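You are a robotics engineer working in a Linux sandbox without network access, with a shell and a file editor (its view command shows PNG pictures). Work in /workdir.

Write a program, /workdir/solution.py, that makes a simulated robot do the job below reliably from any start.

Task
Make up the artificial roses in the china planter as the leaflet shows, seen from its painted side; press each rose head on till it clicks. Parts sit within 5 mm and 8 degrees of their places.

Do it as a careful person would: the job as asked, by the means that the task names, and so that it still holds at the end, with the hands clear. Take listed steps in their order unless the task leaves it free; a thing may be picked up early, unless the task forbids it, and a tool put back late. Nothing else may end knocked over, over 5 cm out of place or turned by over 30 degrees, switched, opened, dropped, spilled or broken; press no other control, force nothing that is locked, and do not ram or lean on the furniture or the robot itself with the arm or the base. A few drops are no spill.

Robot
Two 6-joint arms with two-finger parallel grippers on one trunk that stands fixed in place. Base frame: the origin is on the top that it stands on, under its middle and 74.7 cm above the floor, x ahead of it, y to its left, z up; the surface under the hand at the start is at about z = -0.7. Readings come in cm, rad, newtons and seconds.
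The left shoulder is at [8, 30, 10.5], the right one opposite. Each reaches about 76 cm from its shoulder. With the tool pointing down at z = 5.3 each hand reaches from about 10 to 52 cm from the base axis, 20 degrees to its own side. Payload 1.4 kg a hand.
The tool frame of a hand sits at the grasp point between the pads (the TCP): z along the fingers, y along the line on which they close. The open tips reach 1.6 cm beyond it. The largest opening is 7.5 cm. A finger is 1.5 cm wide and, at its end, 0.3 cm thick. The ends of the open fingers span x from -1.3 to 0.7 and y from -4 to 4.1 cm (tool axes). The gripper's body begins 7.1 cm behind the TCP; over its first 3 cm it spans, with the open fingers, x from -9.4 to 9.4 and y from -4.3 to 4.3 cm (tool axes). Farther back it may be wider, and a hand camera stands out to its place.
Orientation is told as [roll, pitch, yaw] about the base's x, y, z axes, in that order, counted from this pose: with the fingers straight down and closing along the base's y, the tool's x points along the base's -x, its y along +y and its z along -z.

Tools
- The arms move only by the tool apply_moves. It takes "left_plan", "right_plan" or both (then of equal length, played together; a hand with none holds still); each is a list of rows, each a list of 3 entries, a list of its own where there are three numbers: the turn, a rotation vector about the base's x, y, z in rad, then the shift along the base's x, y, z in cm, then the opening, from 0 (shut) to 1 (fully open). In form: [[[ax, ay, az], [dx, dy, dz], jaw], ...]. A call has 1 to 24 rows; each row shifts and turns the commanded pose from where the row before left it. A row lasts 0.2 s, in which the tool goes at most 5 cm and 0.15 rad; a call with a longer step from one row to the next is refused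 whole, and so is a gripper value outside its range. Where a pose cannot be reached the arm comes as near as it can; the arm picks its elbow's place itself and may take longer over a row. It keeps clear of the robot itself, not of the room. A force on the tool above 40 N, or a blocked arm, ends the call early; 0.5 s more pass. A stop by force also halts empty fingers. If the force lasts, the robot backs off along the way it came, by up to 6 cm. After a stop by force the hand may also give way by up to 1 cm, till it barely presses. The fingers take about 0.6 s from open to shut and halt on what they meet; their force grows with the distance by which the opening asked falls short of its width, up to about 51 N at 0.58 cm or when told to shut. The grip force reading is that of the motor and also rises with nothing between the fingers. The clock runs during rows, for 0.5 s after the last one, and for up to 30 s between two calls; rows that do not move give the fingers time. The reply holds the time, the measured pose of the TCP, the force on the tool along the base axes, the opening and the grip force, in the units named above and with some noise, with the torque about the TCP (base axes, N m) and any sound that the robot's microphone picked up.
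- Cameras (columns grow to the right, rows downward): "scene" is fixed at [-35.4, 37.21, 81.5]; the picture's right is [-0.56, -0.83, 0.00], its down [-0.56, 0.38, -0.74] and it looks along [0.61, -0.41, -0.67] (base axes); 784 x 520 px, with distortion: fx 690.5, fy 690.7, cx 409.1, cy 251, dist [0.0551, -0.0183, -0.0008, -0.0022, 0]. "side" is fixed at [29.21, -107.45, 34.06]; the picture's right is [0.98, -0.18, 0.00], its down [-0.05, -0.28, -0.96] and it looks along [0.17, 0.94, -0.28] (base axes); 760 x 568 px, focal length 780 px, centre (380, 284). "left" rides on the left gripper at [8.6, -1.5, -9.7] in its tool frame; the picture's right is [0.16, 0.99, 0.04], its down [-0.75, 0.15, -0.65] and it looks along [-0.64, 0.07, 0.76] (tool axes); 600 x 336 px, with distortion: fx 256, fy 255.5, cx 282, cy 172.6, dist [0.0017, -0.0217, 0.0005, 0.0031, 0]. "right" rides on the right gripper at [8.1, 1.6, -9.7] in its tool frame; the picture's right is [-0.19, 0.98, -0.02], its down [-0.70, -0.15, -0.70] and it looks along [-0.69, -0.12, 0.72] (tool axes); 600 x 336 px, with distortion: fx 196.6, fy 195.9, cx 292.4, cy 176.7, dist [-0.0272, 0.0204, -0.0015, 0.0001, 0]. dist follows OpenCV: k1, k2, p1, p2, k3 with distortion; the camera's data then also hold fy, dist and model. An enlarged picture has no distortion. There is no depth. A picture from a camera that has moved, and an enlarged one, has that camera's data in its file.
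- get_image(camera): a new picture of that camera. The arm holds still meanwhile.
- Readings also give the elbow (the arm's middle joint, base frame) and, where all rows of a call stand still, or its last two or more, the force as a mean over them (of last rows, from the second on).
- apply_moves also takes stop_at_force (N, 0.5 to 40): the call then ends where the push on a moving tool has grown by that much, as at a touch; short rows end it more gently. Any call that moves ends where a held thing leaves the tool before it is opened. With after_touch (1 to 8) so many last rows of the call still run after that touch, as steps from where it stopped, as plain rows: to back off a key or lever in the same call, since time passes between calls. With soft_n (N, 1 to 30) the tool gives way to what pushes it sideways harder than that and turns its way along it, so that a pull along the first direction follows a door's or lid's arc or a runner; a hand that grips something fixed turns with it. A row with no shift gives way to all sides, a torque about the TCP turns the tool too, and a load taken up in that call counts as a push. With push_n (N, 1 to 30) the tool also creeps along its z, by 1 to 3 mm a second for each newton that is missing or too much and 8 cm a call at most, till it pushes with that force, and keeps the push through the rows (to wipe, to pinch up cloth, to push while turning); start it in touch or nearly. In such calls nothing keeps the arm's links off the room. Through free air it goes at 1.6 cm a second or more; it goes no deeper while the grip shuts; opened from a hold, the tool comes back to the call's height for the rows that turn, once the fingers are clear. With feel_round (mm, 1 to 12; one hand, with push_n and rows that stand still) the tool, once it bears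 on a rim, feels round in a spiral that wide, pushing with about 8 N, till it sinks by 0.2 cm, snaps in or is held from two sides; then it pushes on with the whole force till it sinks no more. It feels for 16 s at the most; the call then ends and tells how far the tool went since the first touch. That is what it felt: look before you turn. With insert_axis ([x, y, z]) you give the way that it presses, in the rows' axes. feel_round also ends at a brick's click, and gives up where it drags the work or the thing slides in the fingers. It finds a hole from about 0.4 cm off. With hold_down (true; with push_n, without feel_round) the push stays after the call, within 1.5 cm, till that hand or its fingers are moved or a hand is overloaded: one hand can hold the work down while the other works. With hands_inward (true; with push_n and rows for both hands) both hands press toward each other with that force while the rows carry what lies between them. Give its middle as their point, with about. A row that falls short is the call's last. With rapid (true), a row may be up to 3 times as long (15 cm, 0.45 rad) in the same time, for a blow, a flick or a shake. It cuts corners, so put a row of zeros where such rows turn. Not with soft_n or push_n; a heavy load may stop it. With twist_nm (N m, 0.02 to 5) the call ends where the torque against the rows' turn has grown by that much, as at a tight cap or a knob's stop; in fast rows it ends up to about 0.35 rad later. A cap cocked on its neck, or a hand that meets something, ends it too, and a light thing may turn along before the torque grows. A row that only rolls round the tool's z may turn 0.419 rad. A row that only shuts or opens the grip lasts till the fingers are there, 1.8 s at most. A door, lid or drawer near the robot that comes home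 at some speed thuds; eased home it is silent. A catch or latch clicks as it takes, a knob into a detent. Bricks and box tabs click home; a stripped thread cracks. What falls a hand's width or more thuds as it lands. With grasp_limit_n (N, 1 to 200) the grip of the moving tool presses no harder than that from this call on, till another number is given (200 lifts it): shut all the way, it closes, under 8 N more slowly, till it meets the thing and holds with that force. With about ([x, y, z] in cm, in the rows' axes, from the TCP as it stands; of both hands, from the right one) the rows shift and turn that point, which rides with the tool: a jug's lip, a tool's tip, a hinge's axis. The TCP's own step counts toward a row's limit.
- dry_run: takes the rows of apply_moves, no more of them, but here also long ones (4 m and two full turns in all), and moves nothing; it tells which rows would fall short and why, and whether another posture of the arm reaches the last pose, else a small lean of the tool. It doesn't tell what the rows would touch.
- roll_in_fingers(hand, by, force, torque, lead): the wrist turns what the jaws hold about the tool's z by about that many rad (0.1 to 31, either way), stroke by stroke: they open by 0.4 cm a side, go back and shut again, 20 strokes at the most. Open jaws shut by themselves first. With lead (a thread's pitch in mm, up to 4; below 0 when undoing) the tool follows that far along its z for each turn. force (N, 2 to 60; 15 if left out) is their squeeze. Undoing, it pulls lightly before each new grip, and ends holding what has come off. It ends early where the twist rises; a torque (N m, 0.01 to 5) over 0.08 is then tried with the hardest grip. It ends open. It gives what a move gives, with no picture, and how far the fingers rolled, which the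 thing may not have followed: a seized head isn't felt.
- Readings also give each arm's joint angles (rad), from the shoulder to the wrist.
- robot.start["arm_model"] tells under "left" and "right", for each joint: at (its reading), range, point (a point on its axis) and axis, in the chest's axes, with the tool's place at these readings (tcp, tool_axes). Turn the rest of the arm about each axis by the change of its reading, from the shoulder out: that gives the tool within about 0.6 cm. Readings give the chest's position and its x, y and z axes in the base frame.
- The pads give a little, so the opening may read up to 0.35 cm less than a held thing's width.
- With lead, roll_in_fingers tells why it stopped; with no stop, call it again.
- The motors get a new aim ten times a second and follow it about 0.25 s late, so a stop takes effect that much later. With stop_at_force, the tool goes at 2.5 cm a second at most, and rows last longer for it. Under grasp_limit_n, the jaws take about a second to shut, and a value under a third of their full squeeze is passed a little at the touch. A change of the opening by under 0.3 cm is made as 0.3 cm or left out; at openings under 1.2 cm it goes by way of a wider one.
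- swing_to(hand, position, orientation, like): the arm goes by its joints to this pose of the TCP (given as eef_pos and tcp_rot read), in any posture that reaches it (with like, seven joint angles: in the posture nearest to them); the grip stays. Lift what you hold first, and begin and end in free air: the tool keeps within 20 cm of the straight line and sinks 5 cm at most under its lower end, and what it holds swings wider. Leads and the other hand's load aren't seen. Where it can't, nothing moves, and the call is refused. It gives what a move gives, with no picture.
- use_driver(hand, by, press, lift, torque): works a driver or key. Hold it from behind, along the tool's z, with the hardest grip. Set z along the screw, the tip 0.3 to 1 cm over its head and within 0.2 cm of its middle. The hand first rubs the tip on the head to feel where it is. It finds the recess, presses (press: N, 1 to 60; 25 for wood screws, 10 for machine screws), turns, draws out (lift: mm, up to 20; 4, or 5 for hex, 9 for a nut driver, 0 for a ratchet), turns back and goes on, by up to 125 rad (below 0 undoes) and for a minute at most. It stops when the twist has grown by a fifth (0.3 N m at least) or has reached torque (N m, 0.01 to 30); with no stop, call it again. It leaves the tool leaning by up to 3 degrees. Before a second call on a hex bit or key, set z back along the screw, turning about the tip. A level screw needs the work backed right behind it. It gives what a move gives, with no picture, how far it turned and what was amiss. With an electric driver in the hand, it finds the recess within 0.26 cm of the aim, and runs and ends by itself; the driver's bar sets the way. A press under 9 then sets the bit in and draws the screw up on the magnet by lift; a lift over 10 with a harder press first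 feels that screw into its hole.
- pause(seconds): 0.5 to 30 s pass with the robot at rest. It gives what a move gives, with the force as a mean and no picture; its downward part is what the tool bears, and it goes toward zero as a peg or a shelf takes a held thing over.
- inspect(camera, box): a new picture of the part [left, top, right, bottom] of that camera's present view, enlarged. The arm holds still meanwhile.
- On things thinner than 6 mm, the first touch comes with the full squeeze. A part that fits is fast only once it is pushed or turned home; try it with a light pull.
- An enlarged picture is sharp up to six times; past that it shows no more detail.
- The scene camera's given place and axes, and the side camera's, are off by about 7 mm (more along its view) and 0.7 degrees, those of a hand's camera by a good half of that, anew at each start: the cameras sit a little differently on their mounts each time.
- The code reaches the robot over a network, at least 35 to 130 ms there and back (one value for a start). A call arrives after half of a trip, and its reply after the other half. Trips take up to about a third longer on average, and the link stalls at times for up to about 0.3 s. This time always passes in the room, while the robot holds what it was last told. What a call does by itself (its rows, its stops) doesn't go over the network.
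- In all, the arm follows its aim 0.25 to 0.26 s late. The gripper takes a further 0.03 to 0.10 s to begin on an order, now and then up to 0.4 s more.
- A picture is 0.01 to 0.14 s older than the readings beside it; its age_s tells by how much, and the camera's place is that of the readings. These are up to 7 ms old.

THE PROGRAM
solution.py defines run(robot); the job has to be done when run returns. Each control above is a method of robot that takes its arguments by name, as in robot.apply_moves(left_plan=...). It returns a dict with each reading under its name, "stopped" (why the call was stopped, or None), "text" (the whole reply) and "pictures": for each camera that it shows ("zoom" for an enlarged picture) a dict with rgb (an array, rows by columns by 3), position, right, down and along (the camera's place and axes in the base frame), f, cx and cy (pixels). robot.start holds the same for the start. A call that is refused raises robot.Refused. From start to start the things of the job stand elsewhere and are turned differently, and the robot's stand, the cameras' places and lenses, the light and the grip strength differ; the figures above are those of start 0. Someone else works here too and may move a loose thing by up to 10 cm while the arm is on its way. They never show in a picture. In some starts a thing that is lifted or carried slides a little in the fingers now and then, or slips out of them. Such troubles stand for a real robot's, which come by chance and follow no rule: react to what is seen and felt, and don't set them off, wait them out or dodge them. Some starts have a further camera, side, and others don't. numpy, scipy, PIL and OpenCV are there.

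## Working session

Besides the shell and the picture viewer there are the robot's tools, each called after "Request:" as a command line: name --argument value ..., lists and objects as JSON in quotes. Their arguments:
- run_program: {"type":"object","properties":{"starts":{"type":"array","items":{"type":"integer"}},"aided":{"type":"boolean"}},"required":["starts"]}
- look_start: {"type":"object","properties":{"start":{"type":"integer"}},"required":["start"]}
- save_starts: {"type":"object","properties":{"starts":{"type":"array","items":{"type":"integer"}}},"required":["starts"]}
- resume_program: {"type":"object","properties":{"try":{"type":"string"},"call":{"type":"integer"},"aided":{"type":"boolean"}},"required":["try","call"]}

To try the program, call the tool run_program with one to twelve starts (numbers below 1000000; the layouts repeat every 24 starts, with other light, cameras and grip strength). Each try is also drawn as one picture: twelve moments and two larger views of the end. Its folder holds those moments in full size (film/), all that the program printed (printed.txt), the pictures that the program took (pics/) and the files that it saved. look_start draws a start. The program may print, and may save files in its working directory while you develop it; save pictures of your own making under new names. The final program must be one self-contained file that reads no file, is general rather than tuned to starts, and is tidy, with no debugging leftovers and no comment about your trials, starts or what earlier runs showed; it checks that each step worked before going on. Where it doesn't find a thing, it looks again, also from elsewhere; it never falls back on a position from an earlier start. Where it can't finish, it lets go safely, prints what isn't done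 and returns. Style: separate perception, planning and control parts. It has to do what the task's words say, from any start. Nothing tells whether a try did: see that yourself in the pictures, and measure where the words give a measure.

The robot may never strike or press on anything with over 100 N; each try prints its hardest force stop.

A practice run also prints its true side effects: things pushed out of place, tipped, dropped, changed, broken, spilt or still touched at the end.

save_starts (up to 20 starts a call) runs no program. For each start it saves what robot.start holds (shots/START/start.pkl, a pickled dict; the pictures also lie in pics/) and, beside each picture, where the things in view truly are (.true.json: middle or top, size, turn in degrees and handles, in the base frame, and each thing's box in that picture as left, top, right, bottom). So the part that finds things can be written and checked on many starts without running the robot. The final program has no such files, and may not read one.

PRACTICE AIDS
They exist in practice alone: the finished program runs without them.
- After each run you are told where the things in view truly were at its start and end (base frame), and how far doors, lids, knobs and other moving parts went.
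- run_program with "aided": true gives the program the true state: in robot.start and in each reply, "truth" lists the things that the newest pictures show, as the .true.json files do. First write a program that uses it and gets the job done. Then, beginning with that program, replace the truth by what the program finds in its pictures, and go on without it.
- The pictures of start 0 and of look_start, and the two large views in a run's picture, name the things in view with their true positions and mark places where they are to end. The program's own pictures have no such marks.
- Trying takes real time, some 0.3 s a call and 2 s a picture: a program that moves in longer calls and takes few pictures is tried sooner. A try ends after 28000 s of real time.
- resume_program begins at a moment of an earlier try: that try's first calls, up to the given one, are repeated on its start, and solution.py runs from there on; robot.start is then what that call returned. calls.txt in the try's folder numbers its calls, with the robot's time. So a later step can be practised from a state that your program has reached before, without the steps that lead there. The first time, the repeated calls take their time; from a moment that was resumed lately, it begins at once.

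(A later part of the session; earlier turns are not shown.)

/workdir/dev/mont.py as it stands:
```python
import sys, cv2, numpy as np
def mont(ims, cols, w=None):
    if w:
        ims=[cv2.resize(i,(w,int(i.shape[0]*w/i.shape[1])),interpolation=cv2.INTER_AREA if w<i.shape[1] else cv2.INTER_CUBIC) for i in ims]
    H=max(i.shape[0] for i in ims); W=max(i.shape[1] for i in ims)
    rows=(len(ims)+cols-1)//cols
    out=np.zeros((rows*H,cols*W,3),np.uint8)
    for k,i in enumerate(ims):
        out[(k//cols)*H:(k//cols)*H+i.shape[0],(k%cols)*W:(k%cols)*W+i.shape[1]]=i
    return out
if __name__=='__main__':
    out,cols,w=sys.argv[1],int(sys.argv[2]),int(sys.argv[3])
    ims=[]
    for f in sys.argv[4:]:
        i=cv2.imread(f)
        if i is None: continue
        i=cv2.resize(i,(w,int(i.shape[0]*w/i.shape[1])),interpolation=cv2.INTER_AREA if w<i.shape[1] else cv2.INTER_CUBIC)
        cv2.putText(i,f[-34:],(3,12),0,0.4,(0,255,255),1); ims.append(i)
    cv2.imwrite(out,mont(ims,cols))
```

View /tmp/m.png

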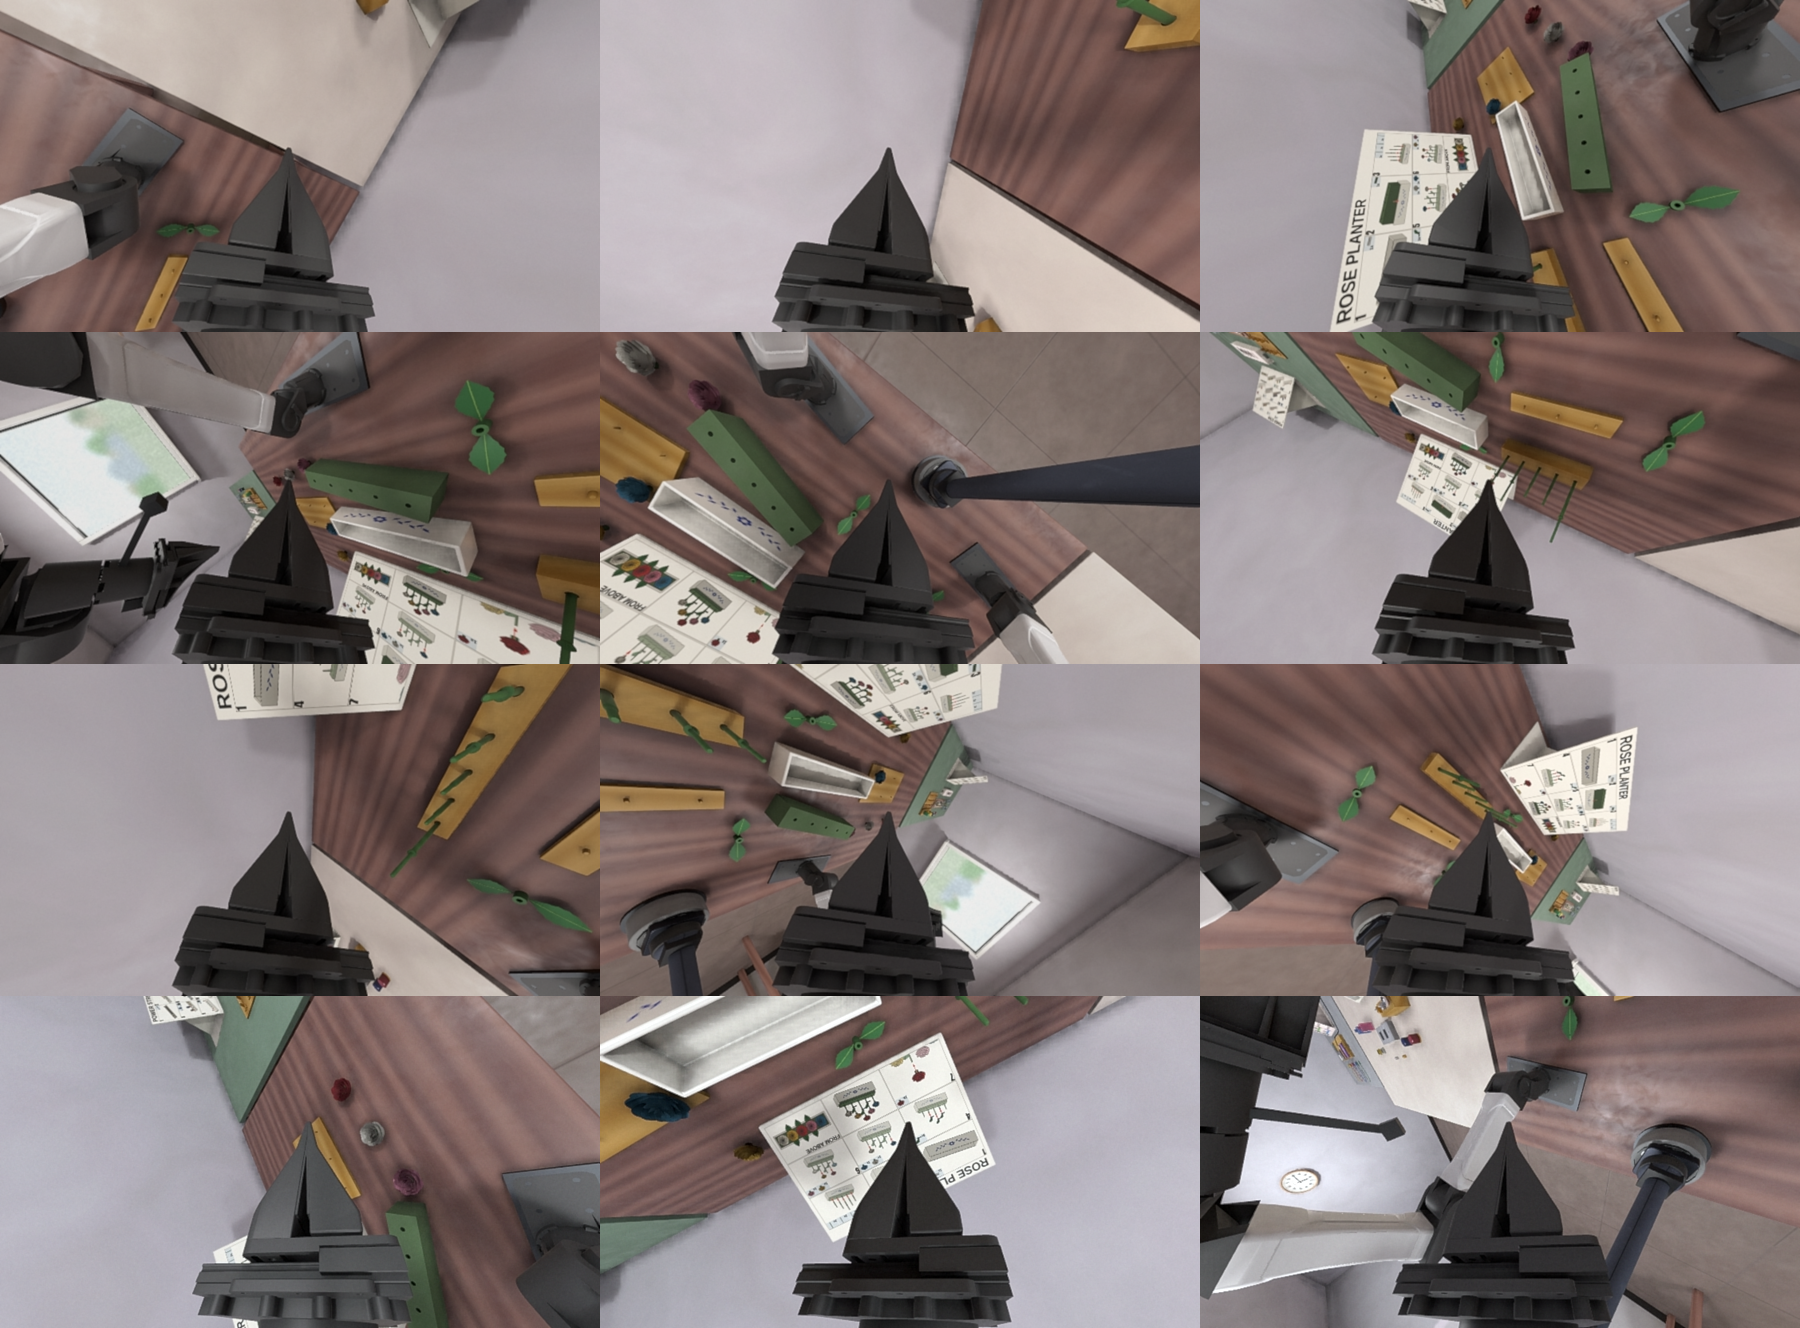

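```bash
cd /workdir && for d in runs/01[2-9]* runs/02[0-2]*; do echo $d $(ls $d/pics 2>/dev/null | grep -c png); done; cat exp/base2.py exp/e10.py exp/e11.py exp/e12.py exp/e8.py
```

```text
runs/012_start0 4
runs/013_start0 30
runs/014_start0 39
runs/015_start0 17
runs/016_start0 17
runs/017_start0 56
runs/018_start0 15
runs/019_start0 4
runs/020_start0 6
runs/021_start0 4
runs/022_start0 9

import pickle, time
np.set_printoptions(precision=2,suppress=True,linewidth=200)
def cam_pose(p): return pose(np.c_[p['right'],p['down'],p['along']],p['position'])
SIDECAM=dict(position=[29.21,-107.45,34.06],right=[0.9839,-0.1787,0.0],down=[-0.0507,-0.2792,-0.9589],along=[0.1714,0.9435,-0.2838],f=780.3,cx=380,cy=284)
def peek(robot,P,r):
    c=SIDECAM; L=apply(inverse(cam_pose(c)),P); u=c['f']*L[0]/L[2]+c['cx']; v=c['f']*L[1]/L[2]+c['cy']; k=c['f']*r/L[2]
    return robot.inspect(camera='side',box=[max(0,int(u-k)),max(0,int(v-k)),min(760,int(u+k)),min(568,int(v+k))])
def truth(robot,name,near):
    T=robot.get_image(camera='side')['truth']; c=[t for t in T if name in t['name'] and np.linalg.norm(np.array(t['centre'])[:2]-near[:2])<3.5]
    if not c: c=[t for t in robot.get_image(camera='right')['truth'] if name in t['name']]
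    return min(c,key=lambda t:np.linalg.norm(np.array(t['centre'])[:2]-near[:2]))
def say(tag,a,t=None):
    print(tag,'tcp',a.pose[:3,3],'w',a.width,'F',a.force,'lead',(a.lead()*1000).round(),a.heard,{k:v for k,v in a.reply.items() if not k.startswith(('left_','right_','chest','text','truth','pic','clock','right joints')) and v},(t['centre'],t['yaw'],t['tilt'],t['foot_top_z']) if t else '')
    a.heard=''
def go(a,T,speed=.8):
    q=solve_joints(a.hand,T); assert q is not None,T
    s=a.follow([q],speed)
    if s: print('STOP',s)
def run(robot):
    a=Arm(robot,'left'); a.offsets=np.array([2.5,8.1,-0.8,5.2,-3.2,20.8])/1000
    r=Arm(robot,'right'); go(r,pose(tool_rotation(0,.5),[35,-40,22]))
    L=np.array([24.5,30.1,0.55]); pt=np.array([0,0,.9]); R=tool_rotation(np.radians(-25),0.15)
    at=lambda R,p:pose(R,p-R@pt)
    tl=lambda :[t for t in robot.get_image(camera='left')['truth'] if 'leaf pair' in t['name'] and np.linalg.norm(np.array(t['centre'])-a.pose[:3,3])<8][0]
    T=at(tool_rotation(np.radians(-25),.55),L+UP*5); print(solve_joints('left',T)); t0=time.time(); d=robot.dry_run(left_plan=[[rot_log(T[:3,:3]@a.aim[:3,:3].T).tolist(),(T[:3,3]-a.aim[:3,3]).tolist(),1]]); print({k:v for k,v in d.items() if k!='truth'},time.time()-t0)
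    a.jaw=.4; go(a,at(R,L+UP*5)); robot.inspect(camera='left',box=[180,0,360,110]); a.settle(L+UP*2,pt,.1,.3); a.settle(L,pt,.1); robot.inspect(camera='left',box=[200,60,400,220]);a.set_opening(0,20,5); say('grip',a,tl());robot.inspect(camera='left',box=[200,60,400,220])
    a.slide(UP*8);  say('lift',a,tl()); go(a,at(R,np.array([28,22,19])))
    H=np.array([40.2,17.2,14.9+1.25+.5]); go(a,at(R,H+UP*2+[-8,-2,0])); go(a,at(R,H+UP*2)); a.settle(H,pt); t=tl(); say('over',a,t); p=H+np.r_[(H-t['centre'])[:2],0]; a.settle(p,pt); say('over',a,tl()); peek(robot,H-UP,3); robot.inspect(camera='left',box=[200,60,400,220])
    for i in range(9):
        if i<4: a.settle(p-UP*.3*(i+1),pt,tries=2)
        else: a.slide(-UP*.9,.35)
        say('down',a,tl())
        if i==2: peek(robot,H-UP,3)
        if a.force[2]>6: break
    robot.inspect(camera='left',box=[200,60,400,300])
    a.set_opening(3,None,3); say('open',a,tl()); peek(robot,H-UP*5,5); a.slide(UP*10,1); peek(robot,H-UP*5,5)
def run(robot):
    a=Arm(robot,'right'); a.offsets=np.array([3.4,-1.6,10.3,-16.2,3.7,-16.7])/1000; a.jaw=0
    a.aim=forward('right',a.read+np.array([0,-10,14,-12,0,0])/1000)
    T0=forward('right',a.read); H=T0[:3,3]; I=np.zeros(6)
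    for F in (3,5,8,11,14,17,20,23,26,29,32,35,20,8,0):
        T=shifted(T0,UP*(forward('right',a.read)[2,3]-T0[2,3])); q=solve_joints('right',T)
        J=jacobian(link_poses('right',q),apply(T,[0,0,.6]))
        I+=.6*(q-a.read)
        s=a.send([forward('right',q+I-J[2]*F/100/JOINT_STIFFNESS)]*3)
        say(f'{F}',a,truth(robot,'yellow',H))
        if s: break
    robot.inspect(camera='right',box=[200,60,400,220]); peek(robot,H-UP*2,3)
    a.slide(UP*3); say('pull',a,truth(robot,'short',H)); print(a.reply['text'][:900])
def run(robot):
    a=Arm(robot,'right'); l=Arm(robot,'left'); a.offsets=np.array([3.4,-1.6,10.3,-16.2,3.7,-16.7])/1000
    l.slide(UP*4); a.slide(UP*4)
    go(l,pose(tool_rotation(0.8,0.5),[28,52,26])); L=[]
    def shot(P,r):
        p=peek(robot,P,r)['pictures']['zoom']; L.append((a.joints,a.width,p))
    go(a,pose(tool_rotation(0,0.5),[48,-34,14])); shot(np.array([20,-30,22.]),30)
    a.jaw=.35
    for q in ([-.6,0.1,1.4,.07,0,0],[-.6,0.1,1.4,.07,0,1.57],[-.6,0.1,1.4,.07,0,-1.57]):
        q=np.array(q); q[:4]=[0,-.25,2.5,-.68]; a.follow([q]); shot(apply(a.pose,[-2,0,-11]),16)
    L.append((a.joints,a.width,robot.get_image(camera='right')['pictures']['right']))
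    go(a,pose(tool_rotation(0,0.4),[32,-30,22]))
    rng=np.random.default_rng(0); D=[]
    while len(D)<1500:
        az=rng.uniform(-2,2); r=rng.uniform(8,40); P=arm_foot('right')+heading(az)*r; P[2]=rng.uniform(0,28)
        T=pose(tool_rotation(az+rng.uniform(-2,2),rng.uniform(-.6,1.3)),P); q=solve_joints('right',T,.02)
        if q is None: continue
        q0=a.read; mid=np.r_[q[0],q0[1:]]; path=[a.aim]+[forward('right',x) for x in np.linspace(q0,q,7)[1:]]
        rows=[[rot_log(B[:3,:3]@A[:3,:3].T).tolist(),(B[:3,3]-A[:3,3]).tolist(),.35] for A,B in zip(path,path[1:])]
        D.append((q,robot.dry_run(right_plan=rows)['text']))
        if len(D)==1: t0=time.time()
        if time.time()-t0>240: break
    pickle.dump((L,D),open('log.pkl','wb')); print(len(D),robot.pause(seconds=.5)['clock'])
def run(robot):
    l=Arm(robot,'left'); a=Arm(robot,'right'); a.offsets=np.array([3.4,-1.6,10.3,-16.2,3.7,-16.7])/1000
    go(l,pose(tool_rotation(0.2,0.3),[36,40,20]))
    B=np.array([23,-24.7,5.0]); R=tool_rotation(np.radians(-71),0.2)
    go(a,pose(R,B+UP*8)); a.slide(-UP*7); a.settle(B); a.set_opening(0,40,4); say('grip',a,truth(robot,'block',B))
    G=inverse(a.pose)@pose(rot_z(np.radians(-71)),truth(robot,'block',B)['centre'])
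    a.slide(UP*11)
    PL=pose(rot_z(np.radians(-81)),[39.2,-20.8,5.0]); P=PL[:3,3]; s=-1; corner=np.array([12.55,s*2.55,-3.05+.7])
    def T(tilt,roll,bx,by,z):
        Rb=rot_y(tilt)@rot_x(-s*roll); return PL@pose(Rb,np.array([12.55-bx,s*(2.55-by),z])-Rb@corner)@inverse(G)
    pt=apply(G,corner)
    go(a,T(.12,.3,.7,.6,3),.5); a.settle(apply(T(.12,.3,.7,.6,1.5),pt),pt,.15,.3); say('over',a,truth(robot,'block',P))
    a.settle(apply(T(.12,.3,.7,.6,0),pt),pt,.2,.2); say('down',a)
    a.settle(apply(T(.12,.3,-.3,-.3,0),pt),pt,.2,.2,1); say('wall',a,truth(robot,'block',P));peek(robot,P,14)
    go(a,T(.12,0,-.3,-.35,-.5),.3); say('unroll',a,truth(robot,'block',P));peek(robot,P,14)
    go(a,T(0,0,-.4,0,-1.0),.3); say('level',a,truth(robot,'block',P));peek(robot,P,14)
    go(a,T(0,0,0,0,-2.0),.3); say('level',a,truth(robot,'block',P))
    for i in range(6):
        a.slide(-UP*.8,.4); say('down',a)
        if a.force[2]>6: break
    a.set_opening(7.5,None,3); say('open',a,truth(robot,'block',P)); print(truth(robot,'china',P)); peek(robot,P,7); a.slide(UP*10)
    go(a,pose(tool_rotation(0.1,0.0),P+UP*9+heading(0)*4))
    robot.inspect(camera='right',box=[100,0,500,200])
```

```bash
cd /workdir && ls runs/018_start0/pics/*.png runs/020_start0/pics/*.png runs/021_start0/pics/*.png runs/016_start0/pics/*zoom*.png runs/017_start0/pics/*zoom*.png| grep zoom | tr '\n' ' '; python3 dev/mont.py /tmp/m.png 4 450 $(ls runs/016_start0/pics/*zoom*.png | tail -2) $(ls runs/017_start0/pics/*zoom*.png | head -8) runs/018_start0/pics/*zoom*.png runs/020_start0/pics/*zoom*.png | tail -1
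```

```text
runs/016_start0/pics/047_zoom.png runs/016_start0/pics/080_zoom.png runs/016_start0/pics/081_zoom.png runs/016_start0/pics/104_zoom.png runs/016_start0/pics/141_zoom.png runs/016_start0/pics/142_zoom.png runs/016_start0/pics/164_zoom.png runs/017_start0/pics/166_zoom.png runs/017_start0/pics/170_zoom.png runs/017_start0/pics/217_zoom.png runs/017_start0/pics/218_zoom.png runs/017_start0/pics/232_zoom.png runs/017_start0/pics/256_zoom.png runs/017_start0/pics/260_zoom.png runs/017_start0/pics/281_zoom.png runs/017_start0/pics/297_zoom.png runs/017_start0/pics/298_zoom.png runs/017_start0/pics/308_zoom.png runs/017_start0/pics/333_zoom.png runs/018_start0/pics/310_zoom.png runs/018_start0/pics/334_zoom.png runs/018_start0/pics/335_zoom.png runs/020_start0/pics/167_zoom.png runs/020_start0/pics/171_zoom.png runs/020_start0/pics/179_zoom.png runs/020_start0/pics/182_zoom.png 
```

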